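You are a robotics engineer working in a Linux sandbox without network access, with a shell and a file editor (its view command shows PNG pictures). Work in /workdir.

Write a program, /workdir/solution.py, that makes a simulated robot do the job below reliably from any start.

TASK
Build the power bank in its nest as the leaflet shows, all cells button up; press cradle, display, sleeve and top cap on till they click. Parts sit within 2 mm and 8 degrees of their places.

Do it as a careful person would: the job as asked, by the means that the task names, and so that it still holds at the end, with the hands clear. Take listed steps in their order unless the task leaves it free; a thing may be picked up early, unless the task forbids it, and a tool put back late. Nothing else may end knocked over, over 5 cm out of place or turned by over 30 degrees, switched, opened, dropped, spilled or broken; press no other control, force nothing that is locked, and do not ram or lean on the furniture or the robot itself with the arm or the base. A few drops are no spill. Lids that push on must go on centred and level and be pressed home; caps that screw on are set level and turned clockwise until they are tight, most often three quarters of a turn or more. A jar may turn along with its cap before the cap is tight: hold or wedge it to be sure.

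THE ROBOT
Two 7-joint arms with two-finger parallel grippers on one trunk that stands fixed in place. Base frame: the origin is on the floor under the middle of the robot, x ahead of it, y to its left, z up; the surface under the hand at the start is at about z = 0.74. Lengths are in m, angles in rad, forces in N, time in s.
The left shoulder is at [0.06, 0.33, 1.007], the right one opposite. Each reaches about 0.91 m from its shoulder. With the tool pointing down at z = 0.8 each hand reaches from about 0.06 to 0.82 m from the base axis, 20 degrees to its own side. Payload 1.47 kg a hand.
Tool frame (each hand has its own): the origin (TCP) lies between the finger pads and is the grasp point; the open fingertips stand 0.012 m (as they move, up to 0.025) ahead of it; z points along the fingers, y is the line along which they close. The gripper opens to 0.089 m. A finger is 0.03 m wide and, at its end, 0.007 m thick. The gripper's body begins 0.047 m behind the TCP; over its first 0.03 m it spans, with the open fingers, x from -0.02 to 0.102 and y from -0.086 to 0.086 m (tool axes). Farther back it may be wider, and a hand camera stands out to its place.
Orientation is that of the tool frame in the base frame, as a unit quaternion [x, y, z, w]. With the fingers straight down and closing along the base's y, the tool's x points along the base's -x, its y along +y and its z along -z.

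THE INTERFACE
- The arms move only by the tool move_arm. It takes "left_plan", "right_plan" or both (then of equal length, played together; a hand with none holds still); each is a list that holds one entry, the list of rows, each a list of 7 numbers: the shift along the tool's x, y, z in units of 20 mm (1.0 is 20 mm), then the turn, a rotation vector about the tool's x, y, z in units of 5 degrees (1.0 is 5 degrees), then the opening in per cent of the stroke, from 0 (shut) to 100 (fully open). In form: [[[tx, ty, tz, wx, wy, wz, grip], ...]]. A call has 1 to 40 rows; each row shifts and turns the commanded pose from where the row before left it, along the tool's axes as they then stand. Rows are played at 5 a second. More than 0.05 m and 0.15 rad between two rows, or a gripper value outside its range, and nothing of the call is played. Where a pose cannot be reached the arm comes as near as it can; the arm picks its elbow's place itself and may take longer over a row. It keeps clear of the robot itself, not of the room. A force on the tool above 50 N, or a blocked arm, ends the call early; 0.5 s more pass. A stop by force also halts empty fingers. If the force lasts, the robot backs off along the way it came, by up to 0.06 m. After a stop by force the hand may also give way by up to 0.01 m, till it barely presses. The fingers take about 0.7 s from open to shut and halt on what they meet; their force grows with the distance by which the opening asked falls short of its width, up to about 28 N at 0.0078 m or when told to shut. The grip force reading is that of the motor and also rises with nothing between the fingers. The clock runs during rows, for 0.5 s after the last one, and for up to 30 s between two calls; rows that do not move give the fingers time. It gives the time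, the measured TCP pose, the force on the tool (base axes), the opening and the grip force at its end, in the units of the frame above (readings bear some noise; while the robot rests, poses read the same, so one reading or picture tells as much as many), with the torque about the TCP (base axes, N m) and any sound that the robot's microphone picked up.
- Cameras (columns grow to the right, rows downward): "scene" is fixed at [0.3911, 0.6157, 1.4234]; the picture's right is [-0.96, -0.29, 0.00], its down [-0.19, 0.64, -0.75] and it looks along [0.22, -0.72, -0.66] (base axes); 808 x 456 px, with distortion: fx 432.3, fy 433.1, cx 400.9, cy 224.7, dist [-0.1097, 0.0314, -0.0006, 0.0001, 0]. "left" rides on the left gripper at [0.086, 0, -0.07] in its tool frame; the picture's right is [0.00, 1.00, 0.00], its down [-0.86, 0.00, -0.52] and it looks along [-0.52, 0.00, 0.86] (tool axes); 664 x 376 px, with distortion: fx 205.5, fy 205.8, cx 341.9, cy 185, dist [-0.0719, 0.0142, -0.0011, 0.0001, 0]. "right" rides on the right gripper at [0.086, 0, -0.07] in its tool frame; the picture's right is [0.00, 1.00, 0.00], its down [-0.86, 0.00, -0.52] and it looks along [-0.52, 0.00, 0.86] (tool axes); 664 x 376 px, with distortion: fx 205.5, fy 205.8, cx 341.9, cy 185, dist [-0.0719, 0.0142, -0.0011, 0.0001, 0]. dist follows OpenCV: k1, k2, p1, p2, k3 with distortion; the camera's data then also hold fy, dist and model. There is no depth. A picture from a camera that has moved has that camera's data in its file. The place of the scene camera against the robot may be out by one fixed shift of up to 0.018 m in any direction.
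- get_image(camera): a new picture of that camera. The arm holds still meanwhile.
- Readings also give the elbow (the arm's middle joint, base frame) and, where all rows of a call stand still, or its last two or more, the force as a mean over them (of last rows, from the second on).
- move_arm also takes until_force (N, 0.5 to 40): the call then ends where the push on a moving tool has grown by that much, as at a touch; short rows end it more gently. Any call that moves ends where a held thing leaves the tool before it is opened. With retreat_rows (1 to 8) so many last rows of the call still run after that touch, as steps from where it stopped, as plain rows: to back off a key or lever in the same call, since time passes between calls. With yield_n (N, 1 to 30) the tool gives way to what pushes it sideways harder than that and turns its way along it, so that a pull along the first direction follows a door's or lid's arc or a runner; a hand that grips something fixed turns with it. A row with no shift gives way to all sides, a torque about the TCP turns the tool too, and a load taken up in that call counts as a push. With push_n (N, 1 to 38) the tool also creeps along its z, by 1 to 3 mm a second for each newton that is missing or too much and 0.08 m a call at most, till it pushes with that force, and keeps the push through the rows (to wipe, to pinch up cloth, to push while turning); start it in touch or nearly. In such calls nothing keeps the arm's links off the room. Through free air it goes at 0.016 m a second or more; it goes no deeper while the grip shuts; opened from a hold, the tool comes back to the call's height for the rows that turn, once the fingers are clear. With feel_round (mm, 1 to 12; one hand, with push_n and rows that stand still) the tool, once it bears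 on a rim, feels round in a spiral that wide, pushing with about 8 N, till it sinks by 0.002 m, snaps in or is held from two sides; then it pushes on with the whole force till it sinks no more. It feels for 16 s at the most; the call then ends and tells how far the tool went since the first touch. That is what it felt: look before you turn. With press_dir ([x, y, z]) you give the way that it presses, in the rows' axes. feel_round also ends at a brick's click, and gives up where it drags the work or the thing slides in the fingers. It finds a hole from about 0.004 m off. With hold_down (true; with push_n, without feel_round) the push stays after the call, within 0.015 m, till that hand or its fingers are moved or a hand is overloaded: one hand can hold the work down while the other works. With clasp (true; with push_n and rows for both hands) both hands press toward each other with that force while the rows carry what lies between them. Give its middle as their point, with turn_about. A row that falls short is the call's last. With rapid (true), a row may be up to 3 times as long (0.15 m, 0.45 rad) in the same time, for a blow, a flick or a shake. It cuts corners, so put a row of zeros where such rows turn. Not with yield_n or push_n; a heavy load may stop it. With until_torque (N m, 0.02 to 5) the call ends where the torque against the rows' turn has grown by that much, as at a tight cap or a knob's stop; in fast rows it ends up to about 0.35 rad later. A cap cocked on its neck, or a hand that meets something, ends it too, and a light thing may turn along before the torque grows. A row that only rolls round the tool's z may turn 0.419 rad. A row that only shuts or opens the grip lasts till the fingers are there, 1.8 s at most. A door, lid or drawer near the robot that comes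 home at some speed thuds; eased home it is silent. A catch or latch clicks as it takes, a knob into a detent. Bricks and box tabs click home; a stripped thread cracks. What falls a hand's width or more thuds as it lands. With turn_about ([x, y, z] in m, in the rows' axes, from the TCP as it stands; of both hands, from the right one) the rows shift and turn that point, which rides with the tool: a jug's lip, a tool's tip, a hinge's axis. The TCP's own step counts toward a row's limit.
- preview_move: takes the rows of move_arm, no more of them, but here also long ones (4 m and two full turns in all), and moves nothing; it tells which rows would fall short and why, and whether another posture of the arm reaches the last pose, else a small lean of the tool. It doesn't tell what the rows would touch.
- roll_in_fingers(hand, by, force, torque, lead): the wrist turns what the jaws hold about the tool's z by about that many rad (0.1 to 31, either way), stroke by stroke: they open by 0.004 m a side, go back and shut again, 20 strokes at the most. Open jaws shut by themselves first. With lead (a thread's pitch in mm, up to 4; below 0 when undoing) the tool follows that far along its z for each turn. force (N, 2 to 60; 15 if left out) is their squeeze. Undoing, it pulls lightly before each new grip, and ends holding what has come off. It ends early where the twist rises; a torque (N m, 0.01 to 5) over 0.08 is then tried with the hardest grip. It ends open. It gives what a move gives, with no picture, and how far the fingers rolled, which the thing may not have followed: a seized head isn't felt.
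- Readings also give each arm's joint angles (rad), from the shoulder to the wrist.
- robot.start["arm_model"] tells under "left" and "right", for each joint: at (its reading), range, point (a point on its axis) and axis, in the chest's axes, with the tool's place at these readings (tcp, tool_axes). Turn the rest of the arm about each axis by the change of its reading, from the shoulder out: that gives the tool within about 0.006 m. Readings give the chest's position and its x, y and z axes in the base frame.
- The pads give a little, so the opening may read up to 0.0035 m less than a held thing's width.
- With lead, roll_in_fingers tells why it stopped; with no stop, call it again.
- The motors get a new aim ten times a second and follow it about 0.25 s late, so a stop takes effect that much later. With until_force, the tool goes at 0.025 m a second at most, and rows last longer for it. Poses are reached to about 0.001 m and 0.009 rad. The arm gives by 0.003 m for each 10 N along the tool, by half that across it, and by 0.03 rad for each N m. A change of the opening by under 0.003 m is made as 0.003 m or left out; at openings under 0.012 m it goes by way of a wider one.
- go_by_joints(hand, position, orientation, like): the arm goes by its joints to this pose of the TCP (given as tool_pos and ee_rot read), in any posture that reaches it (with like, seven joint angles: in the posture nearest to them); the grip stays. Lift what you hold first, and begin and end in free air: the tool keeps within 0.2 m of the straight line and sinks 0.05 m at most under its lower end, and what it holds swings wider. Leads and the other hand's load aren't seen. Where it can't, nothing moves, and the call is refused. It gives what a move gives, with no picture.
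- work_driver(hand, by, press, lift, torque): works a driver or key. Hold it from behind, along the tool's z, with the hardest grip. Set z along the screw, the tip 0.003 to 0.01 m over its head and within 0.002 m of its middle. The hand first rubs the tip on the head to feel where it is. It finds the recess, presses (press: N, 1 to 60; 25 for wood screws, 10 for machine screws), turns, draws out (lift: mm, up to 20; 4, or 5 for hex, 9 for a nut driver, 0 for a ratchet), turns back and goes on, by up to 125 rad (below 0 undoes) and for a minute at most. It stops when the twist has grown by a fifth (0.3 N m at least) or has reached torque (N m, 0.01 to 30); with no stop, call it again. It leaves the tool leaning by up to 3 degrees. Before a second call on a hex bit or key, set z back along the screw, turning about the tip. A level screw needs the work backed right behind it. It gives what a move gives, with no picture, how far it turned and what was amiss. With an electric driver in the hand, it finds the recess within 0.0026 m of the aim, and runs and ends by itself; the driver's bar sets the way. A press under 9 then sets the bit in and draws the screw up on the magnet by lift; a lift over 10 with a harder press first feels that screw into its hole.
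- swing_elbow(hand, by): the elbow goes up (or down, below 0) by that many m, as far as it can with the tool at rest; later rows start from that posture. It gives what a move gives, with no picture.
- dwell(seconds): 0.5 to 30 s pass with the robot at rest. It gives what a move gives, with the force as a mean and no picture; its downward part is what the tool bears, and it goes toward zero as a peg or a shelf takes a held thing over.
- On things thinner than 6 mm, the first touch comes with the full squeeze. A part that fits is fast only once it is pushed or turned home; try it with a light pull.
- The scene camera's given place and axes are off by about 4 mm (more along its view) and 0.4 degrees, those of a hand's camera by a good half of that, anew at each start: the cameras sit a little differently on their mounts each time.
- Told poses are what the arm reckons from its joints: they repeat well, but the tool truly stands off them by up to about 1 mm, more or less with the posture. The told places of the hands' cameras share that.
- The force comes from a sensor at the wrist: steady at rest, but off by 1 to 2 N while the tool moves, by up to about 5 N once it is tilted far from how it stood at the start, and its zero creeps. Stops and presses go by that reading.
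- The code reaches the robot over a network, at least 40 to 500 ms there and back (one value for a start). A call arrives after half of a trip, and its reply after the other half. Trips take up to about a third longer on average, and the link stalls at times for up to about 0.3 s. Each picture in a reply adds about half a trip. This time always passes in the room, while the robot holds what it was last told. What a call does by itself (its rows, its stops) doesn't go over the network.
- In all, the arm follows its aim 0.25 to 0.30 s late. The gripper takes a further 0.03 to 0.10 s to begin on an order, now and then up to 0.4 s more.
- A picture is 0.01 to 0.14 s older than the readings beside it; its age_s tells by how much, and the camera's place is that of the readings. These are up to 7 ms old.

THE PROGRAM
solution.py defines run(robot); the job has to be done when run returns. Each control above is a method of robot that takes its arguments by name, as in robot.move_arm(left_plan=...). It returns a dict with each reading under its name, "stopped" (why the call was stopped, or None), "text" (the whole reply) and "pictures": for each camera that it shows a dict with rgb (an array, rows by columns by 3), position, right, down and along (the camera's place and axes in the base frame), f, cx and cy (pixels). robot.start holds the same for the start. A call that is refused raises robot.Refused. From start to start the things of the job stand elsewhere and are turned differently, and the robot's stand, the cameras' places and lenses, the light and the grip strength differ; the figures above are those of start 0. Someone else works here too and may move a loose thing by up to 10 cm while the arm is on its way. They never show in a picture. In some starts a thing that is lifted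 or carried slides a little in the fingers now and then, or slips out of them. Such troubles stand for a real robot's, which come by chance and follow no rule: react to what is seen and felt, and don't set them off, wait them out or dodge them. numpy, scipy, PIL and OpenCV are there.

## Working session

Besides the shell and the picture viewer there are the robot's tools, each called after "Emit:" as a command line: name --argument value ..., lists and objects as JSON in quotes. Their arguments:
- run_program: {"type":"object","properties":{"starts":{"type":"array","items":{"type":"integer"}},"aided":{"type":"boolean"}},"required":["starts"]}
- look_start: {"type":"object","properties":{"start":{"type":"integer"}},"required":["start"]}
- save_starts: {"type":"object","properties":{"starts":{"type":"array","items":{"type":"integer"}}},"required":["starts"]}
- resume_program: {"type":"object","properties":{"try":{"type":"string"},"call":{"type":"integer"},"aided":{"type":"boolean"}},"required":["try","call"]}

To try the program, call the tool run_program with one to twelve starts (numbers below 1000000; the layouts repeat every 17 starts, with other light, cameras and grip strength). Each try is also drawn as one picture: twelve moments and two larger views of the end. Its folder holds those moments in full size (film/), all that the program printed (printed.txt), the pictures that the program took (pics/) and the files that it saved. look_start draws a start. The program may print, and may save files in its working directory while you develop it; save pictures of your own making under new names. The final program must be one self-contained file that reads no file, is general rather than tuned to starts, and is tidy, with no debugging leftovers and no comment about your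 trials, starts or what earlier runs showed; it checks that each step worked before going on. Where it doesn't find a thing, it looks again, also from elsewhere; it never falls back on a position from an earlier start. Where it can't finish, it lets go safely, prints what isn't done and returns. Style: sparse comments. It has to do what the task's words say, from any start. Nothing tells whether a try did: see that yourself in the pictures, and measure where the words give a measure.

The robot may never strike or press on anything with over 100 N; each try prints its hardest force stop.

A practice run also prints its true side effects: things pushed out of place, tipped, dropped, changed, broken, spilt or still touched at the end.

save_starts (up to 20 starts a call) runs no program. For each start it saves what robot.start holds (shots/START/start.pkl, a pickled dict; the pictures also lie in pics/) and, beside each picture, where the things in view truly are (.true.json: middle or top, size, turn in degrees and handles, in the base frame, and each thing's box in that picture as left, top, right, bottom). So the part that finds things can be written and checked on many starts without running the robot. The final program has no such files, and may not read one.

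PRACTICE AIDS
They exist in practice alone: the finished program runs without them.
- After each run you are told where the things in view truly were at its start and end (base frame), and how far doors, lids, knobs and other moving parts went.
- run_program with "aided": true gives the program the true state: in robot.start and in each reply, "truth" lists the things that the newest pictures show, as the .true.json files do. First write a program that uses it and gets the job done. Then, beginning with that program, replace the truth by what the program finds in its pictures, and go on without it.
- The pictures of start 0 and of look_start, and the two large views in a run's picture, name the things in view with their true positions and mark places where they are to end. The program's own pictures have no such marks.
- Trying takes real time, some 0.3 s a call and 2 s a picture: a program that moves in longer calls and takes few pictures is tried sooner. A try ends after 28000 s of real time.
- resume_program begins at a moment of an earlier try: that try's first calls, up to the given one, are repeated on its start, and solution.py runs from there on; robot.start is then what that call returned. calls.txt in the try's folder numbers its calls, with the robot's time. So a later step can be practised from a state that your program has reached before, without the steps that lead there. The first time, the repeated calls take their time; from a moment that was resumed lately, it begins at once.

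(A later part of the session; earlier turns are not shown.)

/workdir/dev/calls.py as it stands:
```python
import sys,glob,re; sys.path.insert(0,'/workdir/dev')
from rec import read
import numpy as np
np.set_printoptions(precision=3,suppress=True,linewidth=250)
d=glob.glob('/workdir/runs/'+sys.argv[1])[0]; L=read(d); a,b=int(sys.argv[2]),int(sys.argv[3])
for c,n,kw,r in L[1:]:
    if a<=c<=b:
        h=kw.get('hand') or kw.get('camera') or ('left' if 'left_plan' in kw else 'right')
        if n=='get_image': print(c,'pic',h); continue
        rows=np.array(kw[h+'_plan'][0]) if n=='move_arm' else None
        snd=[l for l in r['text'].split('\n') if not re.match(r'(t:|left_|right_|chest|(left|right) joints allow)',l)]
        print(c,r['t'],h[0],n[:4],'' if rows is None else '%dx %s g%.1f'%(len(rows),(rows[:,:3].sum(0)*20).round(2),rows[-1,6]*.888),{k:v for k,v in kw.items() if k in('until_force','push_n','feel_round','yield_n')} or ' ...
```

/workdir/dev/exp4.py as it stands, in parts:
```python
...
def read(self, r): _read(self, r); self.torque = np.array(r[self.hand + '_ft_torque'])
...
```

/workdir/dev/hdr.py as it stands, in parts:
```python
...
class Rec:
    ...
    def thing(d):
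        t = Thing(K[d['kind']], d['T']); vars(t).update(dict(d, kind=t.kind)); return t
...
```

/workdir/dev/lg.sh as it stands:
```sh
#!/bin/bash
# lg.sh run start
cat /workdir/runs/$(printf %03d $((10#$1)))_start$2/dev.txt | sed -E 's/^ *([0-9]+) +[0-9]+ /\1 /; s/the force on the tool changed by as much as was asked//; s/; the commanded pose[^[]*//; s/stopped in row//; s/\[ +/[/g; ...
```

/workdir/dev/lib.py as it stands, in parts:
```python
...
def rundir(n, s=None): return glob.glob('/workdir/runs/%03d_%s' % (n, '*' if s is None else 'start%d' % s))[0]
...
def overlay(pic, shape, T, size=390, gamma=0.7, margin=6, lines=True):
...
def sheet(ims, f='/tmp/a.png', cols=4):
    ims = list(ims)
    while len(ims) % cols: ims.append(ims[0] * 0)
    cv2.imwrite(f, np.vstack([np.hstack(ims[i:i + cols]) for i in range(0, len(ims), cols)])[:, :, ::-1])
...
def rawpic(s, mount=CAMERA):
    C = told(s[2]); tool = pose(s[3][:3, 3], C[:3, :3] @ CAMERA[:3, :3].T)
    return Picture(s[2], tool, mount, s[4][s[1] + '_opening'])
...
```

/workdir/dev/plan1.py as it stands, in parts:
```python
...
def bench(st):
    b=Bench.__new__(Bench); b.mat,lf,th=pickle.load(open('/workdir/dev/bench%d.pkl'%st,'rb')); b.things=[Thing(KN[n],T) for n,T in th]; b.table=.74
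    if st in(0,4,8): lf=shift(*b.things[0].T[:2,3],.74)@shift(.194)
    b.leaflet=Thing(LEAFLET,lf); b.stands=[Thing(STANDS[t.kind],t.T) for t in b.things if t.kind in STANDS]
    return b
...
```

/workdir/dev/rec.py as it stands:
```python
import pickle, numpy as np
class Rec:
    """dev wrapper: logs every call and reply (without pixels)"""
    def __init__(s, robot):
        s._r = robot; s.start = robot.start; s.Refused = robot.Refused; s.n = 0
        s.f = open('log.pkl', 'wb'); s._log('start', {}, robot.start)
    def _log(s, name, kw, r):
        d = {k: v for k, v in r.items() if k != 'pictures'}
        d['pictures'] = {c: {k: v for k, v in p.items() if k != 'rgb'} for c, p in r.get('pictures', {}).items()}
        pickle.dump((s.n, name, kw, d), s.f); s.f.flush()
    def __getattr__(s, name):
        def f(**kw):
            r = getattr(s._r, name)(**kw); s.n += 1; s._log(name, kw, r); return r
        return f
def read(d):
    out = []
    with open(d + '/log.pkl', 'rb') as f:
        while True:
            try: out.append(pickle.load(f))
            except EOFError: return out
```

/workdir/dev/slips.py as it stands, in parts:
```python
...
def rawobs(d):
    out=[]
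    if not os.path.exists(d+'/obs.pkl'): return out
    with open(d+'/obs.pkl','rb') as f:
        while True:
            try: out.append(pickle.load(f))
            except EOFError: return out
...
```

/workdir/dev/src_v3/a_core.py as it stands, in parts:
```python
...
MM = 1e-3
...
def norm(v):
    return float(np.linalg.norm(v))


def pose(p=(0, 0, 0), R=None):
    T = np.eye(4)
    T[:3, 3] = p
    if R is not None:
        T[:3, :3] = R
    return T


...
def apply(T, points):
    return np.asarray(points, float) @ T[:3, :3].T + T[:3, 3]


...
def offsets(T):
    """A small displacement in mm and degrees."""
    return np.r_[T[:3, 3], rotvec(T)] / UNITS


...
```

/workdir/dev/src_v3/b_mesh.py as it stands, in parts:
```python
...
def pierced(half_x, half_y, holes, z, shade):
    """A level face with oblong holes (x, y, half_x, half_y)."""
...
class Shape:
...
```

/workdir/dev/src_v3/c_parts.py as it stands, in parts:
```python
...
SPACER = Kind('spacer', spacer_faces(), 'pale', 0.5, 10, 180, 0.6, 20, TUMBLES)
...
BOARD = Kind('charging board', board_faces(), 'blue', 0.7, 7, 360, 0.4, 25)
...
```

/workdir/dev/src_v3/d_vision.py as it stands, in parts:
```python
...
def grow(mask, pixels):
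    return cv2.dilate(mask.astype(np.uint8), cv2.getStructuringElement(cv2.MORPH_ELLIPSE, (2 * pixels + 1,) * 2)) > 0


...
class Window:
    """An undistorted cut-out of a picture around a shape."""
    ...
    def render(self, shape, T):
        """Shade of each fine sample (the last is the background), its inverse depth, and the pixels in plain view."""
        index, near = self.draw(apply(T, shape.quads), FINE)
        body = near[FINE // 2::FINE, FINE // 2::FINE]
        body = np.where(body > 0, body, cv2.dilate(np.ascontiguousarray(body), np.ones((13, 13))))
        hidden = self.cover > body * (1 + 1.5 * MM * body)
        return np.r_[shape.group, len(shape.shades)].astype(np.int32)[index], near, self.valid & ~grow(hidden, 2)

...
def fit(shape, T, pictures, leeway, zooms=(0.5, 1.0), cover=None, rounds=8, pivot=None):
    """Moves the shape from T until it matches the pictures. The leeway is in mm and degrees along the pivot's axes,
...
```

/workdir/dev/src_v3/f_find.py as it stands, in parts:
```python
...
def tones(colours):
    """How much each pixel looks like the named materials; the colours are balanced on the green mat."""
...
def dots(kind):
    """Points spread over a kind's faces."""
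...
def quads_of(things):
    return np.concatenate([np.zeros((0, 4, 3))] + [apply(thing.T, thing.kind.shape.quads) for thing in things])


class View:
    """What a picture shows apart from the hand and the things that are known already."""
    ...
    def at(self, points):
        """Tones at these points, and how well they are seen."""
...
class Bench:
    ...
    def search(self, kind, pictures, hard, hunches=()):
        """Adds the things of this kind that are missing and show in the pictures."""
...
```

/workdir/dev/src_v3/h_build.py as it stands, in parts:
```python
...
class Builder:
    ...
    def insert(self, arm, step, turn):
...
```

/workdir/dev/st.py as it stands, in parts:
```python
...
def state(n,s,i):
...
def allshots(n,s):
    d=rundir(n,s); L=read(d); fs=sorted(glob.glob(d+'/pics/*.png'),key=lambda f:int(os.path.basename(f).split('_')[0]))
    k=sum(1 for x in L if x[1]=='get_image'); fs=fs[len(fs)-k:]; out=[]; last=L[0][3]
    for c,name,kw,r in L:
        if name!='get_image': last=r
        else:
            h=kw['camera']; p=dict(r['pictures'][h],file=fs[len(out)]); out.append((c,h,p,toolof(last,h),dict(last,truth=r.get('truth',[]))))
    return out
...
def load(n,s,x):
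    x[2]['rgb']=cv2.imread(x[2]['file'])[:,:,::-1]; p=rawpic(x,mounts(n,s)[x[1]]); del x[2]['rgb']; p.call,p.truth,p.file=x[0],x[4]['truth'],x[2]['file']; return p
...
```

```bash
cd /workdir; cat dev/lib.py dev/slips.py dev/sub.py; grep -H "track sleeve" runs/0*/dev.txt | cut -c1-150 | head -20
```

```text
import glob, json, sys, time, pickle, os
os.environ.setdefault('OPENBLAS_NUM_THREADS', '1')
for _f in sorted(glob.glob('/workdir/src/*.py')): exec(compile(open(_f).read(), _f, 'exec'))
def log(*a, quiet=False):
    if not quiet or os.environ.get('V'): print(*a)
np.set_printoptions(precision=3, suppress=True, linewidth=220)
cv2.setNumThreads(1)
from rec import read
def told(p):
    U, _, Vt = np.linalg.svd(np.array([p['right'], p['down'], p['along']]).T)
    return pose(p['position'], U @ Vt)
def rundir(n, s=None): return glob.glob('/workdir/runs/%03d_%s' % (n, '*' if s is None else 'start%d' % s))[0]
def shots(n, s=None):
    """[(call, hand, data, tool pose, reply)] of a logged run"""
    d = rundir(n, s); L = read(d); fs = [f for f in sorted(glob.glob(d + '/pics/*.png'), key=lambda f: int(os.path.basename(f).split('_')[0]))]
    k = sum(1 for x in L if x[1] == 'get_image'); fs = fs[len(fs) - k:]
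    out = []; last = L[0][3]
    for c, name, kw, r in L:
        if 'left_tool_pos' in r: last = r
        if name == 'get_image':
            h = kw['camera']; p = dict(r['pictures'][h]); p['file'] = fs[len(out)]; p['rgb'] = cv2.imread(p['file'])[:, :, ::-1]
            out.append((c, h, p, pose(last[h + '_tool_pos'], Rotation.from_quat(last[h + '_ee_rot']).as_matrix()) if h != 'scene' else None, last))
    return out
def six(T): return np.r_[T[:3, 3] * 1e3, np.degrees(rotvec(T))].round(2)
def overlay(pic, shape, T, size=390, gamma=0.7, margin=6, lines=True):
    w = Window(pic, shape, T, 1.0, margin); z = size / max(w.width, w.height)
    w = Window(pic, shape, T, z, int(margin * z))
    im = (255 * (w.image.clip(0, 255) / 255) ** (gamma / GAMMA)).astype(np.uint8)
    idx, _ = rasterize(apply(w.view @ T, shape.quads), w.focal, w.cx - .5, w.cy - .5, w.width, w.height)
    g = np.r_[shape.group, -1][idx]; e = np.zeros(g.shape, bool); e[:, :-1] |= g[:, 1:] != g[:, :-1]; e[:-1] |= g[1:] != g[:-1]
    if lines: im[e] = 0.4 * im[e] + 0.6 * np.array([255, 0, 255])
    out = np.zeros((size, size, 3), np.uint8); im = im[:size, :size]; out[:im.shape[0], :im.shape[1]] = im
    return out
def sheet(ims, f='/tmp/a.png', cols=4):
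    ims = list(ims)
    while len(ims) % cols: ims.append(ims[0] * 0)
    cv2.imwrite(f, np.vstack([np.hstack(ims[i:i + cols]) for i in range(0, len(ims), cols)])[:, :, ::-1])
def tune(fn, obs, names, iters=6, leeway=(3, 3, 3, 3, 3, 3), fixed={}):
    """fit the dimensions of fn jointly with one pose per picture"""
    import inspect
    P = {k: v.default for k, v in inspect.signature(fn).parameters.items()}; P.update(fixed)
    obs = [[p, T, T] for p, T in obs]
    for it in range(iters):
        sh = Shape(fn(**P)); n = len(sh.shades)
        alts = [[Shape(fn(**{**P, k: P[k] + s * 0.2})) for s in (-1, 1)] for k in names]
        H = np.eye(len(names)) * 3.0; g = np.zeros(len(names)); sc = []
        for o in obs:
            m = fit(sh, o[1], [o[0]], leeway, zooms=(0.5, 1.0) if it == 0 else (1.0,)); o[1] = T = m.T; sc.append(m.score)
            w = Window(o[0], sh, T); r = w.compare(sh, T, False)
            share = w.coverage(w.render(sh, T)[0], n + 2); body = share[..., :n].sum(2) > .5
            around = (w.valid & ~grow(body, 2)).astype(np.float32)[..., None] + 1e-4
            ground = blur(w.image * around, 2.) / blur(around, 2.); used = w.valid & grow(body, 5); gate = used[..., None].astype(np.float32)
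            gain = ((blur(w.image.mean(2), 1.5)[used, None].clip(0) + 1.5) / 255) ** (1 / GAMMA - 1) / GAMMA
            def res(s, T):
                a = blur(w.coverage(w.render(s, T)[0], n + 2), .6); d = (w.image - a[..., :n] @ (255 * (r['colours'] / 255) ** GAMMA) - a[..., n:n + 1] * ground) * gate
                return ((blur(d, .6) - .85 * blur(d, 2.5))[used] * gain).ravel()
            r0 = res(sh, T); wt = 1 / (1 + r0 ** 2 / (9 * np.median(r0 ** 2) + 30))
            J = [(res(b, T) - res(a, T)) / 0.4 for a, b in alts]
            for i in range(6):
                d = np.eye(6)[i] * (0.2e-3 if i < 3 else np.radians(.4))
                J.append((res(sh, T @ twist(d)) - res(sh, T @ twist(-d))) / (0.4 if i < 3 else .8))
            J = np.array(J).T; v = 4 * (wt * r0 ** 2).mean(); A = J.T @ (J * wt[:, None]) / v; b = J.T @ (wt * r0) / v; k = len(names)
            Ai = np.linalg.inv(A[k:, k:] + np.diag(1 / np.maximum(leeway, 1e-4) ** 2))
            H += A[:k, :k] - A[:k, k:] @ Ai @ A[k:, :k]; g += b[:k] - A[:k, k:] @ Ai @ b[k:]
        d = (-1.3 * np.linalg.solve(H, g)).clip(-.7, .7)
        for k, x in zip(names, d): P[k] = round(float(P[k] + x), 3)
    print(fn.__name__, 'score', np.round(sc, 2), 'last step', np.abs(d).max().round(2), '\n  ', ', '.join('%s=%.2f(%.2f)' % (k, P[k], s) for k, s in zip(names, np.sqrt(np.diag(np.linalg.inv(H))))))
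    return Shape(fn(**P)), obs
def zoomed(im, size=390, gm=.6):
    z = size / max(im.shape[:2]); im = (255 * (cv2.resize(np.ascontiguousarray(im).astype(np.uint8), None, fx=z, fy=z, interpolation=cv2.INTER_CUBIC) / 255.) ** gm).astype(np.uint8)[:size, :size]
    o = np.zeros((size, size, 3), np.uint8); o[:im.shape[0], :im.shape[1]] = im; return o
if os.path.exists('/tmp/a.png'): os.remove('/tmp/a.png')
U6 = np.repeat([1e-3, np.pi / 180], 3)
def rawpic(s, mount=CAMERA):
    C = told(s[2]); tool = pose(s[3][:3, 3], C[:3, :3] @ CAMERA[:3, :3].T)
    return Picture(s[2], tool, mount, s[4][s[1] + '_opening'])
def log6(T): return np.r_[T[:3, 3], rotvec(T)]
def fingercal(ss):
    out = []
    for s in ss:
        p = rawpic(s); p.hand = apply(p.tool, Shape(linkage_faces(p.opening)).quads)
        m = fit(Shape(finger_faces(p.opening)), p.tool, [p], (4, 4, 4, .02, .02, .2)); out.append(log6(inv(m.T) @ p.tool))
    return twist(np.median(out, 0)) @ CAMERA
def survey(st):
    """calibrated survey pictures and all truth items of a recorded start"""
    n = 6 if st < 9 else 7; S = shots(n, st); f = '/tmp/mount%d.pkl' % st
    if not os.path.exists(f): pickle.dump({h: fingercal([s for s in S if s[1] == h][:4:3]) for h in ('left', 'right')}, open(f, 'wb'))
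    M = pickle.load(open(f, 'rb')); truth = []
    for c, name, kw, r in read(rundir(n, st)):
        for t in r.get('truth', []):
            if not any(u['name'] == t['name'] and norm(np.subtract(u['centre'], t['centre'])) < 0.008 for u in truth): truth.append(t)
    return [rawpic(s, M[h]) for h in M for s in [s for s in S if s[1] == h][:4]], truth
import sys; sys.path.insert(0,'/workdir/dev')
from lib import *
KN={k.name:k for k in (*KINDS,BASE)}
NM={'contact plate':PLATE,'lithium cell':CELL,'cell spacer':SPACER,'contact bar':BAR,'charging board':BOARD,'power button cap':BUTTON,'cell cradle':CRADLE,'charge display':DISPLAY,'metal sleeve':SLEEVE,'top cap':CAP}
def rawobs(d):
    out=[]
    if not os.path.exists(d+'/obs.pkl'): return out
    with open(d+'/obs.pkl','rb') as f:
        while True:
            try: out.append(pickle.load(f))
            except EOFError: return out
def toolof(r,h): return pose(r[h+'_tool_pos'],Rotation.from_quat(r[h+'_ee_rot']).as_matrix())
def held_cases(n,s):
    d=rundir(n,s); L={c:(nm,kw,r) for c,nm,kw,r in read(d)}; last=None; seen=set(); held=None; grip=-1
    for o in rawobs(d):
        if o['who']!='check_load' or o['call'] in seen: continue
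        c=o['call']; seen.add(c); h=L[c][1]['camera']; k=KN[o['kind']]
        j=max(i for i in L if i<c and h+'_tool_pos' in L[i][2]); tool=toolof(L[j][2],h)
        tool=pose(tool[:3,3],told(L[c][2]['pictures'][h])[:3,:3]@CAMERA[:3,:3].T)
        g=max([i for i in L if i<c and L[i][0]=='move_arm' and h+'_plan' in L[i][1] and L[i][1][h+'_plan'][0][-1][6]>0],default=0)
        first=g!=grip
        if first: grip=g; held=inv(tool)@o['T0']
        touched=any('until_force' in L[i][1] for i in range(g+2,c) if i in L)
        T0=tool@held; mid=apply(T0,k.shape.middle)
        t=[t for t in L[c][2].get('truth',[]) if NM.get(t['name']) is k and norm(t['centre']-mid)<.03]
        t=min(t,key=lambda t:norm(t['centre']-mid)) if t else None
        yield dict(o=o,call=c,kind=k,hand=h,tool=tool,T0=T0,t=t,touched=touched,first=first,d=None if t is None else tool[:3,:3].T@(t['centre']-mid)/MM,w=L[j][2][h+'_opening'])
if __name__=='__main__':
  for s in sys.argv[2:]:
    print('==',s); n=0
    for x in held_cases(int(sys.argv[1]),int(s)):
        t,k=x['t'],x['kind']; n+=1
        if t and not x['touched']:
            dy=wrap(t['yaw']-yaw_of(x['T0']),180) if k.period else 0; dt=t['tilt']-tilt_of(x['T0'])
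            if norm(x['d'])>1.8 or abs(dt)>1.2 or abs(dy)>1.2 or k is BAR: print(x['call'],k.name,'true',x['d'].round(1),'tilt',t['tilt'],tilt_of(x['T0']).round(1),'dyaw',round(dy,1))
    print(n)
def sub(f,a,b,n=1):
    f='/workdir/'+f if '/' in f else __import__('glob').glob('/workdir/src/'+f+'_*.py')[0]
    s=open(f).read(); assert a in s,(f,a); open(f,'w').write(s.replace(a,b,n))
def between(f,a,b,new):
    f='/workdir/'+f if '/' in f else __import__('glob').glob('/workdir/src/'+f+'_*.py')[0]
    s=open(f).read(); i=s.index(a); j=s.index(b,i) if b else len(s); open(f,'w').write(s[:i]+new+s[j:])
runs/015_start9/dev.txt: 689  1418 track sleeve 0.47 [-0.83 -0.19 -0.01 -0.71] [-0.66  0.91 -0.39]
runs/017_start12/dev.txt: 428   680 track sleeve 0.49 [ 0.89  0.64  0.02 -0.05] [ 0.74  0.3  -0.33]
runs/017_start13/dev.txt: 382   725 track sleeve 0.49 [ 0.56  0.59  0.02 -0.07] [-0.78  0.93 -0.11]
runs/017_start8/dev.txt: 412   826 track sleeve 0.54 [ 0.   -3.85 -0.01 -0.42] [ 0.27 -4.42  0.06]
runs/017_start8/dev.txt: 476   921 track sleeve 0.54 [ 0.2  -1.2  -0.07 -0.28] [ 0.47 -5.62 -0.22]
runs/017_start8/dev.txt: 545  1043 track sleeve 0.54 [-0.38 -0.78 -0.06 -0.14] [ 0.08 -6.39 -0.36]
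runs/017_start8/dev.txt: 614  1160 track sleeve 0.52 [-0.11 -0.91 -0.08 -0.26] [-0.03 -7.3  -0.62]
runs/017_start8/dev.txt: 621  1187 track sleeve 0.55 [-1.07 -0.66 -0.08  0.38] [-1.1  -7.94 -0.24]
runs/017_start8/dev.txt: 673  1284 track sleeve 0.51 [ 0.29  0.88 -0.07 -0.08] [-0.81 -7.06 -0.31]
runs/017_start8/dev.txt: 680  1311 track sleeve 0.52 [-0.07  0.24 -0.07  0.11] [-0.88 -6.83 -0.2 ]
runs/017_start8/dev.txt: 747  1425 track sleeve 0.53 [ 0.04  0.32 -0.06  0.1 ] [-0.84 -6.51 -0.1 ]
runs/017_start8/dev.txt: 754  1451 track sleeve 0.52 [-0.34  0.15 -0.07  0.01] [-1.18 -6.35 -0.09]
runs/020_start15/dev.txt: 461   765 track sleeve 0.5 [1.4  1.22 0.   0.17] [ 1.23  0.29 -0.25]
```

```bash
cd /workdir; cat > dev/tr.py <<'E'
import sys; sys.path.insert(0,'/workdir/dev')
from st import *
def states(n,s): return sorted(int(re.findall(r'state(\d+)',f)[0]) for f in glob.glob(rundir(n,s)+'/state*.pkl'))
@functools.cache
def robs(n,s): return rawobs(rundir(n,s))
def scene(n,s,c,last=True):
    """builder as it was at the observation of call c, the observed thing, the picture"""
    i=max(k for k in states(n,s) if k<c); B=state(n,s,i); x=next(x for x in allshots(n,s) if x[0]==c); arm=next(a for a in arms if a.hand==x[1])
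    x[2]['rgb']=cv2.imread(x[2]['file'])[:,:,::-1]; p=rawpic((x[0],x[1],x[2],pose(arm.bias)@x[3],x[4]),arm.mount); del x[2]['rgb']; p.call,p.truth,p.file=c,x[4]['truth'],x[2]['file']
    os_=[o for o in robs(n,s) if o['call']==c]; o=os_[0]; others=list(o['others']); thing=None
    for t in B.bench.things:
        if thing is None and t.kind.name==o['kind'] and (not others or others[0][0]!=t.kind.name or t not in B.stack and norm(others[0][1]-t.T)>.004): thing=t; t.T=o['T']
        else: t.T=others.pop(0)[1]
    return B,thing,p,arm
def lines(n,s,pat):
    return [(int(l.split()[0]),l) for l in open(rundir(n,s)+'/dev.txt') if re.search(pat,l)]
def whole(things,T):
    return Shape([(c,t.kind.name+sh) for t in things for c,(_,sh) in zip(apply(inv(T)@t.T,t.kind.shape.quads)/MM,t.kind.shape.faces)])
E
python3 - <<'E'
import sys; sys.path.insert(0,'/workdir/dev')
from tr import *
ims=[]
for n,s,c in [(17,12,428),(17,13,382),(17,8,412),(20,15,461)]:
    B,t,p,arm=scene(n,s,c); sl=B.stack[-1]; T=sl.T
    out=[]
    for name,up in (('sleeve',[sl]),('all',B.stack[11:]),('board',B.stack[14:-1])):
        sh=whole(up,T); m=fit(sh,T,[p],(2,2,.2,0,0,1),cover=quads_of([x for x in B.bench.things if x not in up]),rounds=6)
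        out.append((name,round(float(m.score),2),offsets(inv(T)@m.T)[[0,1,5]].round(2)))
    rim=Shape(pierced(43.65,23.2,[(0,0,42.15,21.7)],82,'rim')); m=fit(rim,T,[p],(2,2,.2,0,0,1),zooms=(1,),cover=quads_of([t]),rounds=8); out.append(('rim',round(float(m.score),2),offsets(inv(T)@m.T)[[0,1,5]].round(2)))
    print(n,s,*out)
    ims+=[overlay(p,rim,T,lines=False),overlay(p,whole(B.stack[11:],T),T)]
    ims[-1]=overlay(p,rim,T)
sheet(ims)
E
```

```text
17 12 ('sleeve', 0.49, array([ 0.89,  0.64, -0.05])) ('all', 0.49, array([0.12, 0.01, 0.17])) ('board', 0.41, array([ 0.16, -0.32,  0.01])) ('rim', 0.5, array([0.  , 1.  , 0.09]))
17 13 ('sleeve', 0.49, array([ 0.56,  0.59, -0.07])) ('all', 0.5, array([ 0.09,  0.49, -0.08])) ('board', 0.38, array([-0.04,  0.33,  0.04])) ('rim', 0.48, array([-0.93,  0.8 , -0.08]))
17 8 ('sleeve', 0.54, array([ 0.  , -3.85, -0.42])) ('all', 0.47, array([ 0.11,  0.07, -0.09])) ('board', 0.46, array([ 0.07, -0.2 , -0.05])) ('rim', 0.53, array([ 0.64,  1.12, -0.19]))
20 15 ('sleeve', 0.5, array([1.44, 1.23, 0.17])) ('all', 0.4, array([-0.38,  0.67, -0.  ])) ('board', 0.38, array([-0.54, -0.1 , -0.2 ])) ('rim', 0.44, array([0.62, 1.26, 0.55]))
```

View /tmp/a.png

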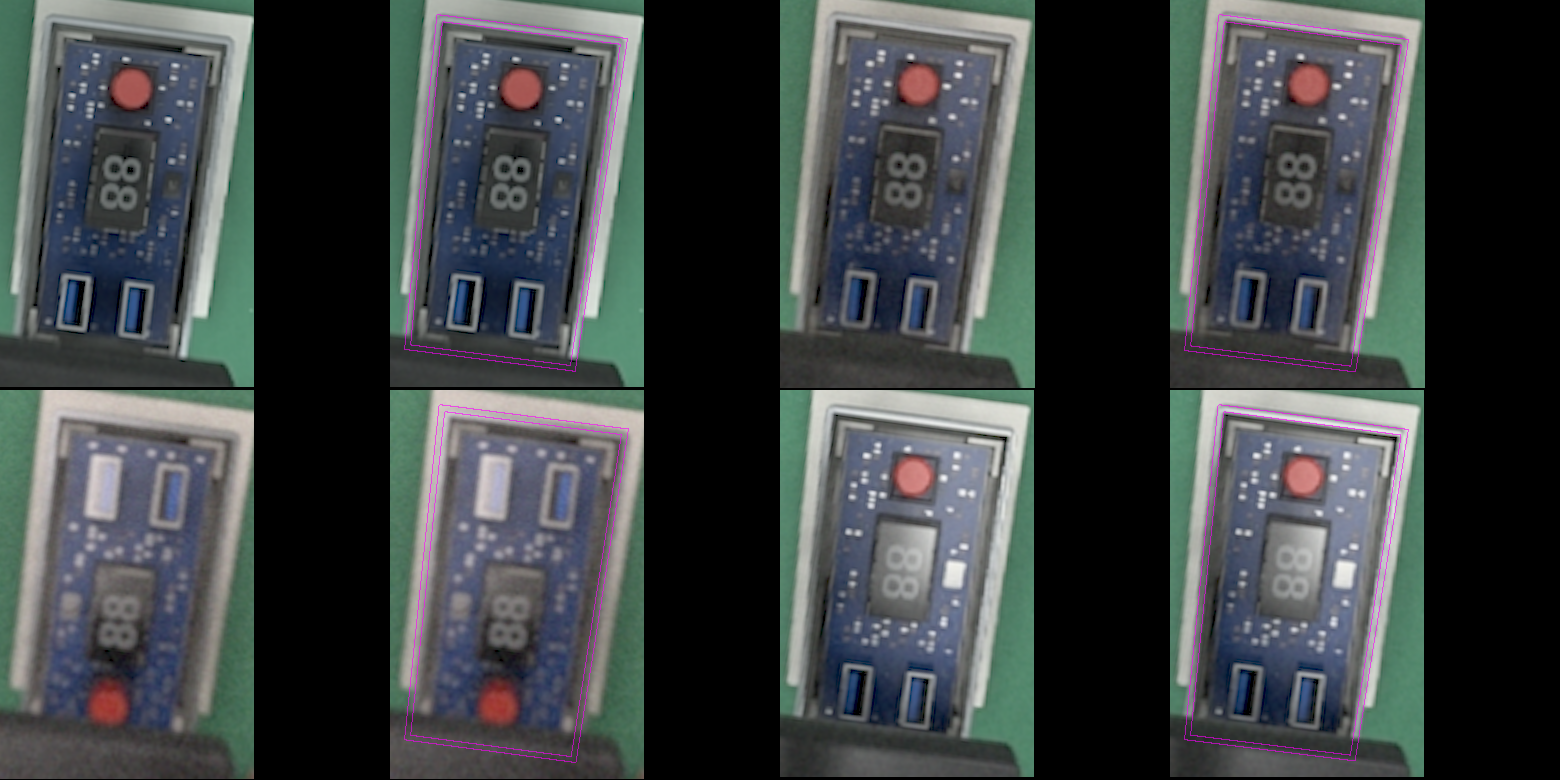

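```bash
cd /workdir; cat > /tmp/t1.py <<'E'
import sys; sys.path.insert(0,'/workdir/dev')
from tr import *
def shows(B,thing,p,tones_):
    seen,w=View(p,B.bench.things).at(apply(thing.T,dots(thing.kind))[None]); w=w>0
    return [round(float((seen[t]*w).sum()/(w.sum()+1e-9)),2) for t in tones_]+[int(w.sum())]
for s in map(int,sys.argv[1:]):
    out=[]
    for c,l in lines(17,s,'track (spacer|charging)')[:15]:
        try: B,t,p,arm=scene(17,s,c)
        except Exception as e: out.append('%d err'%c); continue
        k=SPACER if 'track spacer' in l else BOARD
        sup,=[x for x in B.stack if x.kind is k]
        out.append('%d%s %s|%s'%(c,k.name[0],re.search(r'(0\.\d+) \[',l)[1][1:],' '.join(str(x).lstrip('0') for x in shows(B,sup,p,('pale','grey') if k is SPACER else ('blue',))[:-1])))
    print(s,'; '.join(out))
E
python3 /tmp/t1.py 14 4 16 0 2 & python3 /tmp/t1.py 3 5 8 12 13 15 > /tmp/o2; wait; cat /tmp/o2
```

```text
3 558s .56|.0 .0; 564s .63|.0 .0; 575s .58|.0 .0; 581s .64|.0 .0; 592s .66|.0 .0; 597s .53|.0 .0; 608c .39|.0; 626c .39|.0; 632c .53|.0; 698s .46|.0 .0
5 246s .5|.0 .0; 252s .52|.0 .0; 266s .55|.0 .0; 271s .67|.0 .0; 282s .65|.0 .0; 287s .5|.0 .0; 300c .35|.0; 319c .38|.0; 324c .48|.0
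8 252s .52|.0 .0; 259s .35|.0 .0; 267s .54|.0 .0; 279s .59|.0 .0; 286s .57|.0 .0; 293s .57|.0 .0; 301s .67|.0 .0; 313s .69|.0 .0; 318s .51|.0 .0; 331c .38|.0; 350c .48|.0; 355c .49|.0; 389s .52|.0 .0
12 294s .52|.0 .0; 300s .54|.0 .0; 311s .54|.0 .0; 316s .62|.0 .0; 328s .65|.0 .0; 333s .52|.0 .0; 347c .33|.0; 365c .38|.0; 370c .42|.0; 403s .5|.0 .0
13 247s .53|.0 .0; 253s .56|.0 .0; 265s .58|.0 .0; 270s .68|.0 .0; 281s .67|.0 .0; 286s .52|.0 .0; 300c .43|.0; 321c .37|.0; 327c .47|.0; 356s .52|.0 .0
15 247s .53|.0 .0; 253s .58|.0 .0; 266s .58|.0 .0; 272s .64|.0 .0; 283s .64|.0 .0; 288s .48|.0 .0; 299c .39|.0; 318c .42|.0; 325c .39|.0; 330c .48|.0; 365s .47|.0 .0Traceback (most recent call last):
  File "/tmp/t1.py", line 2, in <module>
    from tr import *
  File "/workdir/dev/tr.py", line 2, in <module>
    from st import *
  File "/workdir/dev/st.py", line 2, in <module>
    from slips import *
  File "/workdir/dev/slips.py", line 2, in <module>
    from lib import *
  File "/workdir/dev/lib.py", line 72, in <module>
    if os.path.exists('/tmp/a.png'): os.remove('/tmp/a.png')
                                     ~~~~~~~~~^^^^^^^^^^^^^^
FileNotFoundError: [Errno 2] No such file or directory: '/tmp/a.png'
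```

```bash
cd /workdir; sed -i "s#^if os.path.exists('/tmp/a.png'): os.remove('/tmp/a.png')#os.system('rm -f /tmp/a.png')#" dev/lib.py; python3 - <<'E'
s=open('/tmp/t1.py').read()
s=s.replace("""    seen,w=View(p,B.bench.things).at(apply(thing.T,dots(thing.kind))[None]); w=w>0
""","""    v=View(p,[]); p.light=v.colours
    W=Window(p,thing.kind.shape,thing.T,cover=quads_of([t for t in B.bench.things if t is not thing])); shade,near,clear=W.render(thing.kind.shape,thing.T)
    w=clear&~grow(near[1::3,1::3]==0,1); seen=tones(W.image)
""")
open('/tmp/t1.py','w').write(s)
E
python3 /tmp/t1.py 14 4 16 0 2 & python3 /tmp/t1.py 3 5 8 12 13 15 > /tmp/o2; wait; cat /tmp/o2
```

```text
14 256s .53|.92 1.0; 262s .56|.83 1.0; 273s .57|.89 1.0; 280s .36|.4 .76; 287s .39|.47 .8; 294s .39|.49 .81; 345s .37|.49 .82; 352s .37|.49 .81; 359s .38|.49 .83; 366s .36|.5 .82; 417s .4|.5 .83; 424s .4|.52 .82; 431s .4|.54 .73; 437s .33|.28 .53; 451s .4|.53 .81
4 253s .48|.88 1.0; 260s .42|.36 .72; 269s .44|.37 .75; 276s .45|.38 .78; 366s .4|.34 .71; 373s .42|.36 .74; 378s .43|.41 .78; 389s .46|.4 .78; 395s .48|.25 .61; 406s .52|.34 .74; 411s .52|.12 .64; 413s .47|.55 .68; 453s .49|.37 .77; 458s .32|.19 .75; 460s .44|.53 .82
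16 326s .55|.93 1.0; 333s .41|.38 .68; 339s .41|.3 .52; 350s .47|.4 .64; 355s .52|.22 .51; 367s .51|.39 .74; 372s .36|.06 .42; 374s .45|.71 .96; 414s .28|.24 .64; 419s .34|.13 .38; 433c .36|.85
0 247s .46|.88 1.0; 253s .59|.78 1.0; 264s .58|.84 .95; 270s .67|.71 1.0; 281s .65|.85 1.0; 286s .48|.31 .99; 298c .44|.69; 319c .41|.61; 324c .53|.66; 367s .45|.96 1.0
2 297s .5|.89 1.0; 303s .57|.7 1.0; 314s .57|.84 1.0; 319s .6|.67 1.0; 330s .65|.75 1.0; 335s .51|.25 1.0; 348c .34|.77; 366c .36|.77; 371c .43|.52; 403s .46|1.0 1.0
3 558s .56|.88 1.0; 564s .63|.74 1.0; 575s .58|.84 1.0; 581s .64|.79 1.0; 592s .66|.68 .99; 597s .53|.12 1.0; 608c .39|.79; 626c .39|.73; 632c .53|.41; 698s .46|.99 1.0
5 246s .5|.9 1.0; 252s .52|.83 1.0; 266s .55|.9 1.0; 271s .67|.85 1.0; 282s .65|.83 1.0; 287s .5|.16 1.0; 300c .35|.82; 319c .38|.78; 324c .48|.64
8 252s .52|.89 1.0; 259s .35|.78 1.0; 267s .54|.89 1.0; 279s .59|.89 1.0; 286s .57|.8 .92; 293s .57|.86 .98; 301s .67|.82 .99; 313s .69|.81 1.0; 318s .51|.28 1.0; 331c .38|.77; 350c .48|.73; 355c .49|.8; 389s .52|1.0 1.0
12 294s .52|.89 1.0; 300s .54|.76 1.0; 311s .54|.89 1.0; 316s .62|.82 1.0; 328s .65|.84 .99; 333s .52|.2 1.0; 347c .33|.83; 365c .38|.78; 370c .42|.54; 403s .5|1.0 1.0
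13 247s .53|.9 1.0; 253s .56|.81 1.0; 265s .58|.88 1.0; 270s .68|.72 1.0; 281s .67|.76 1.0; 286s .52|.1 1.0; 300c .43|.76; 321c .37|.64; 327c .47|.6; 356s .52|.99 1.0
15 247s .53|.89 1.0; 253s .58|.64 1.0; 266s .58|.87 1.0; 272s .64|.55 .99; 283s .64|.7 .99; 288s .48|.19 1.0; 299c .39|.75; 318c .42|.62; 325c .39|.64; 330c .48|.53; 365s .47|1.0 1.0
```

```bash
cd /workdir; for x in "017_start16 123" "017_start2 203" "017_start3 235" "017_start3 423" "017_start3 469" "015_start1 203" "015_start1 324"; do set -- $x; echo "-- $x"; grep -B3 -A12 "^ *$2 .*slipped" runs/$1/dev.txt | grep -v "found\|STEP\|last look" | tr -s ' ' | cut -c1-120 | head -7;  W=60 python3 dev/calls.py $1 $2 $2; done; W=115 dev/lg.sh 17 3 | head -32
```

```text
-- 017_start16 123
 118 195 sight cell 0.82 [-0.51 0.73 -0.02 -0. 0. -0. ] [623.66 -86.83 776.85] 0.0 1
 122 201 gripped 18.0 [ 0.09 0.49 -0.18] [ 0.4 -0.4 0.2]
 123 203 TROUBLE the cell slipped out of the fingers
 149 235 grasp right direct 1.0 [-0. -0. 77.2] 0 18
 154 254 sight cell 0.81 [ 0.03 -0.1 -0.02 -0. 0. 0. ] [623.7 -85.36 776.85] 0.0 1
 158 261 gripped 18.0 [ 0.09 -0.13 -0.48] [-0.4 -0.3 2. ]
 162 264 in hand cell [0.58 0.59 0.58] [-0.77 -0.05 -0.07 0.26 -0.04 0. ]
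123 202.6 r move 4x [  0.    0.  -98.1] g9.4  [623.8 -86.5 915.1] [-0.1, -0.4, 0.2] w10.0  stopped in row 4 (right hand): the held thing left the tool;
-- 017_start2 203
 198 368 sight cell 0.66 [-0.15 -0.14 -0. -0. 0. 0. ] [ 698.32 -238.89 778.96] 0.0 1
 202 374 gripped 17.9 [ 0.18 -0.04 -0.29] [ 0.1 -0.5 0.2]
 203 376 TROUBLE the cell slipped out of the fingers
 229 414 grasp right direct 0.7 [-0. -0. 77.2] 0 18
 234 434 sight cell 0.81 [ 0.05 0. -0.03 -0. 0. 0. ] [ 697.17 -238.78 778.93] 0.0 1
 239 441 gripped 17.9 [ 0.33 -0.59 0.01] [ 0. -0.5 -0.3]
 243 445 in hand cell [0.55 0.55 0.55] [ 0.29 0.02 0.03 -0.34 0.03 -0. ]
203 376.1 r move 4x [  0.     0.   -98.22] g9.4  [ 698.2 -239.1  920.6] [0.2, -0.4, 0.2] w9.9  stopped in row 4 (right hand): the held thing left the tool;
-- 017_start3 235
 233 520 gripped 18.4 [-0.23 0.01 0.1 ] [0.6 0.3 0.1]
 235 524 >>> heard: thud
 235 524 TROUBLE the cell slipped out of the fingers
 261 562 grasp left direct 0.9 [ 0. -0. 77.2] 0 18
 264 578 sight cell 0.82 [ 0.16 -0.23 -0.01 0. -0. -0. ] [699.54 76.97 778.34] 0.0 1
 271 588 gripped 18.0 [ 0.14 0.19 -0.48] [-0.2 0.1 0.6]
 275 594 in hand cell [0.68 0.68 0.68] [-0.55 0.02 -0.03 -0.1 0.34 0. ]
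235 524.5 r go_b   [ 592.9 -155.8  920.5] [0.1, 0.8, -1.3] w10.0  heard: thud | stopped (right hand): the held thing left the 
-- 017_start3 423
 417 888 sight cell 0.64 [ 0.01 -0.05 0.35 0.11 -0. 0. ] [ 570.62 -163.36 754.77] 90.0 2
 422 896 gripped 18.0 [-0.46 -0.2 -0.13] [ 0.8 0.3 -1.1]
 423 898 TROUBLE the cell slipped out of the fingers
 449 938 grasp right STAGE 17.2 [-22.35 0. 41.3 ] 45 18
 457 965 sight cell 0.65 [ 0. -0.54 0.22 -0.09 -0. -0. ] [ 570.95 -162.81 754.77] 90.0 2
 464 976 gripped 18.0 [ 0.57 0.06 -0.52] [ 0.9 0. -0.4]
 467 983 >>> heard: thud
423 898.0 r move 5x [ 100.52    0.   -100.52] g9.4  [ 566.  -170.9  899. ] [1.0, 0.0, -1.2] w10.0  stopped in row 5 (right hand): the held thing left the tool;
-- 017_start3 469
 464 976 gripped 18.0 [ 0.57 0.06 -0.52] [ 0.9 0. -0.4]
 467 983 >>> heard: thud
 468 983 in hand cell [0.15 0.16 0.16] [-0.02 -0. 0. 0.03 -0. 0. ]
 469 984 TROUBLE the cell slipped out of the fingers
 495 1023 grasp left STAGE 12.1 [-21.57 5.78 35.62] 39 18
 500 1041 sight cell 0.54 [-0.78 0.49 1.07 0.75 0.05 -0. ] [604.2 98.39 761.17] 82.0 2
 504 1051 gripped 18.4 [0.01 1.26 0.28] [ 0.1 -0.2 0.1]
469 984.5 r move 4x [59.73 -0.04 59.47] g9.4  [546.8  86.  886.1] [1.2, 0.2, -0.7] w10.0  stopped in row 1 (right hand): the held thing left the tool;
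-- 015_start1 203
 194 372 grasp right direct 0.6 [-0. 0. 77.2] 0 18
 199 378 sight cell 0.68 [-0.89 -0.87 -0.27 -0.03 -0.25 -0. ] [ 729.9 -245.91 777.92] 0.2 2
 202 383 gripped 18.1 [0.26 0.77] [0.06 0.07 0.27] [-0.8 0. 0.5]
 203 385 TROUBLE the cell slipped out of the fingers
 229 419 grasp right direct 0.6 [ 0. -0. 77.2] 0 18
 236 439 sight cell 0.64 [ 0.57 -0.29 0.32 -0.04 -0.12 -0. ] [ 730.59 -244.46 778.51] 0.1 2
 239 446 gripped 18.1 [ 0.54 -0.74] [ 0.06 0.1 -0.14] [-0.9 -0.2 0.1]
203 384.7 r move 4x [  0.     0.   -97.94] g0.0  [ 729.4 -246.2  907.8] [-1.0, 0.0, 0.2] w0.0  stopped in row 4 (right hand): the held thing left the tool;
-- 015_start1 324
 319 613 sight display 0.56 [ 0.43 0.37 -0.35 -0.34 -0.24 1.4 ] [652.11 363.36 747.83] 17.6 2
 322 619 gripped 14.1 [0.09 0.31] [-0.06 -0.28 0.34] [-0.2 -0.5 0. ]
 324 623 >>> heard: thud
 324 623 TROUBLE the display slipped out of the fingers
324 623.2 l go_b   [604.  145.7 898.7] [-1.4, -2.5, -1.2] w0.0  heard: thud | stopped (left hand): the held thing left the t
34 nest right [569.88 -35.02 745.7] -90.13
42 nest left [569.8 -34.87 746.02] -90.03
42 == STEP 0 contact plate cpu 33
42 grasp left direct 6.0 [24. 0. 22.23] 0 38
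45 sight contact plate 0.81 [-0.07 0.37 0.3 0. -0. -0.01] [494.57 94.94 755.75] 0.0 1
47 last look 0.78 [0.11 -0.74 0.32 0.01 0.13 0.09]
49 gripped 38.8 [0.3 0.23 0.15] [0.4 0.4 -0.1]
53 in hand contact plate [0.67 0.68 0.68] [0. -0.1 -0.19 -0.72 0.19 -0.43]
53 track base 0.81 [0.15 0.24 0.11 -0.01] [0.15 0.24 -0.01]
55 in hand contact plate [0.72 0.72 0.72] [0.24 0.15 -0.16 -0.4 0.32 -0.13]
56 lower [-0.27 -0.15 3.05] [0.1 0.2 0.4]
57 FEEL [-0.57 -3.05 3.45] [0.2 -0.1 3.8] 
60 in hand contact plate [0.68 0.68 0.68] [-0.01 -0.03 -0.15 -0.28 0.15 -0.13]
60 track base 0.82 [0.29 0.08 0.09 0.32] [0.44 0.32 0.31]
62 in hand contact plate [0.73 0.74 0.74] [0.18 -0. -0.11 -0.52 0.32 0.02]
63 lower [-0.52 1.03 3.73] [0.6 0. 0.2]
64 FEEL [-0.02 8.33 3.93] [1.3 0.2 2.2] 
67 in hand contact plate [0.68 0.68 0.68] [-0.05 0. -0.08 -0.06 -0.14 -0.05]
67 track base 0.8 [-0.48 -0.34 0.04 -0.07] [-0.04 -0.02 0.24]
69 in hand contact plate [0.73 0.74 0.74] [0.09 -0.01 -0.05 -0.23 0.08 0.04]
70 lower [0.03 0.24 3.77] [0.4 0.1 0.2]
71 FEEL [-1.47 -1.06 3.87] [-0.6 -0.9 3.8] 
74 in hand contact plate [0.68 0.68 0.68] [-0.16 0.03 -0.1 0.05 0.23 -0.01]
74 track base 0.82 [1.73 -0.44 -0. -0.3] [1.7 -0.45 -0.07]
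76 in hand contact plate [0.74 0.74 0.74] [0.15 0.04 -0.1 0.25 0.22 0.05]
77 lower [0.66 1.54 4.05] [0.5 0.5 0.]
78 FEEL [-0.84 4.94 3.85] [0.4 0. 2.7] 
79 TROUBLE the contact plate does not go in
83 in hand contact plate [0.69 0.69 0.69] [-0.07 -0.07 -0.07 -0.18 0.24 0.1]
85 set down [-0.13 -0.68 -0.] [0.4 0.3 0.]
112 == STEP 0 contact plate cpu 55
112 grasp left direct 5.9 [24. 0. 22.23] 0 38
```

```bash
cd /workdir; for s in 0 2 3 4 5 8 10 12 13 14 15 16; do echo -n "$s: "; dev/lg.sh 17 $s | sed -n '/STEP 0/,/STEP 1/p' | tail -14 | grep "grasp\|gripped\|lower\|FEEL\|inspect" | sed -E 's/^[0-9]+ //; s/grasp (l|r)[a-z]+ direct/\1/; s/(gripped [0-9.]+ \[[^]]*\]).*/\1/; s/((lower|FEEL) \[[^]]*\]) \[[^]]*\]/\1/; s/contact plate//; s/: it sank.*/ sank/' | tr '\n' '|'; echo; done; python3 - <<'E'
import sys; sys.path.insert(0,'/workdir/dev')
from tr import *
import json
seen=set()
for f in sorted(glob.glob('/workdir/shots/*/pics/*scene.true.json')):
    d=json.load(open(f))
    for t in (d if isinstance(d,list) else d['things']):
        if t['name'] not in seen: seen.add(t['name']); print(t['name'],t['size'],t['foot_top_z'])
E
```

```text
0: l 1.8 [-0. 0. 22.23] 0 38|gripped 38.4 [0.24 -0.51 0.39]|lower [0.29 -0.18 2.83]|inspect  0.74 [0.44 -0.2 0.05 0.94 -0.6 0.02]|
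2: l 1.5 [-0. 0. 22.23] 0 38|gripped 38.4 [-0.23 -0.11 -0.26]|lower [-0.33 0.29 1.92]|inspect  0.72 [0.15 -0.24 -0.03 0.07 -0.36 0.05]|
3: l 5.9 [24. 0. 22.23] 0 38|gripped 38.4 [0.23 0.08 -0.05]|lower [-0.06 -0.17 3.57]|FEEL [-2.06 1.43 2.37]  sank|inspect  0.77 [-0.63 -0.44 0.37 0.02 -1.28 0.22]|
4: r 1.8 [-0. 0. 22.23] 0 38|gripped 38.4 [-0.25 0.05 0.18]|lower [0.64 0.52 3.2]|FEEL [0.84 -0.98 2.6] ) sank|inspect  0.7 [0.41 -0.08 -0.13 0.43 0.54 0.66]|
5: l 1.5 [-0. 0. 22.23] 0 38|gripped 38.5 [0.27 0.17 -0.09]|lower [0.13 -0.49 1.82]|inspect  0.72 [-0.33 0.11 -0.13 0.3 -0.21 0.05]|
8: l 1.8 [-0. 0. 22.23] 0 38|gripped 38.4 [0.05 -0.15 -0.21]|lower [0.27 0.19 2.5]|inspect  0.77 [0.11 0.26 0.28 0.54 -0.64 -0.07]|
10: l 3.5 [-0. -0. 13.9] 0 79|gripped 79.2 [-0.2 -0.02 0.13]|lower [-0.45 -0.26 2.76]|inspect  0.64 [0.44 0.33 -0.04 0.21 -0.18 -0.18]|
12: l 1.5 [-0. 0. 22.23] 0 38|gripped 38.3 [-0.09 -0.04 0.02]|lower [0.24 -0.29 2.43]|inspect  0.73 [0. 0.28 0.17 0.86 -0.45 -0.06]|
13: r 1.8 [-0. 0. 22.23] 0 38|gripped 38.4 [0.29 0.16 0.01]|lower [0.05 0.23 2.2]|inspect  0.72 [0.17 -0.24 -0.26 0.32 0.96 0.]|
14: l 1.7 [-0. 0. 22.23] 0 38|gripped 38.4 [0.15 0.08 0.22]|lower [0.15 0.01 2.58]|inspect  0.75 [-0.17 0.13 0.14 0.57 -0.35 0.2]|
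15: l 1.4 [-0. 0. 22.23] 0 38|gripped 38.5 [0.01 -0.15 0.17]|lower [0.1 0.65 2.93]|inspect  0.75 [0.17 -0.14 0.4 0.75 -0.81 -0.14]|
16: l 1.4 [-0. 0. 22.23] 0 38|gripped 38.4 [0.07 -0.17 -0.]|lower [-0.19 0.3 1.99]|inspect  0.75 [-0.28 -0.15 0.41 -0.02 -0.69 -0.21]|
contact plate [0.079, 0.038, 0.003] [0.754, 0.757]
lithium cell [0.018, 0.018, 0.065] [0.746, 0.811]
cell spacer [0.083, 0.042, 0.02] [0.746, 0.766]
contact bar [0.078, 0.01, 0.008] [0.754, 0.762]
charging board [0.078, 0.037, 0.011] [0.754, 0.765]
power button cap [0.009, 0.009, 0.01] [0.746, 0.756]
cell cradle [0.083, 0.042, 0.028] [0.746, 0.774]
charge display [0.024, 0.014, 0.01] [0.74, 0.75]
metal sleeve [0.088, 0.047, 0.082] [0.74, 0.794]
```

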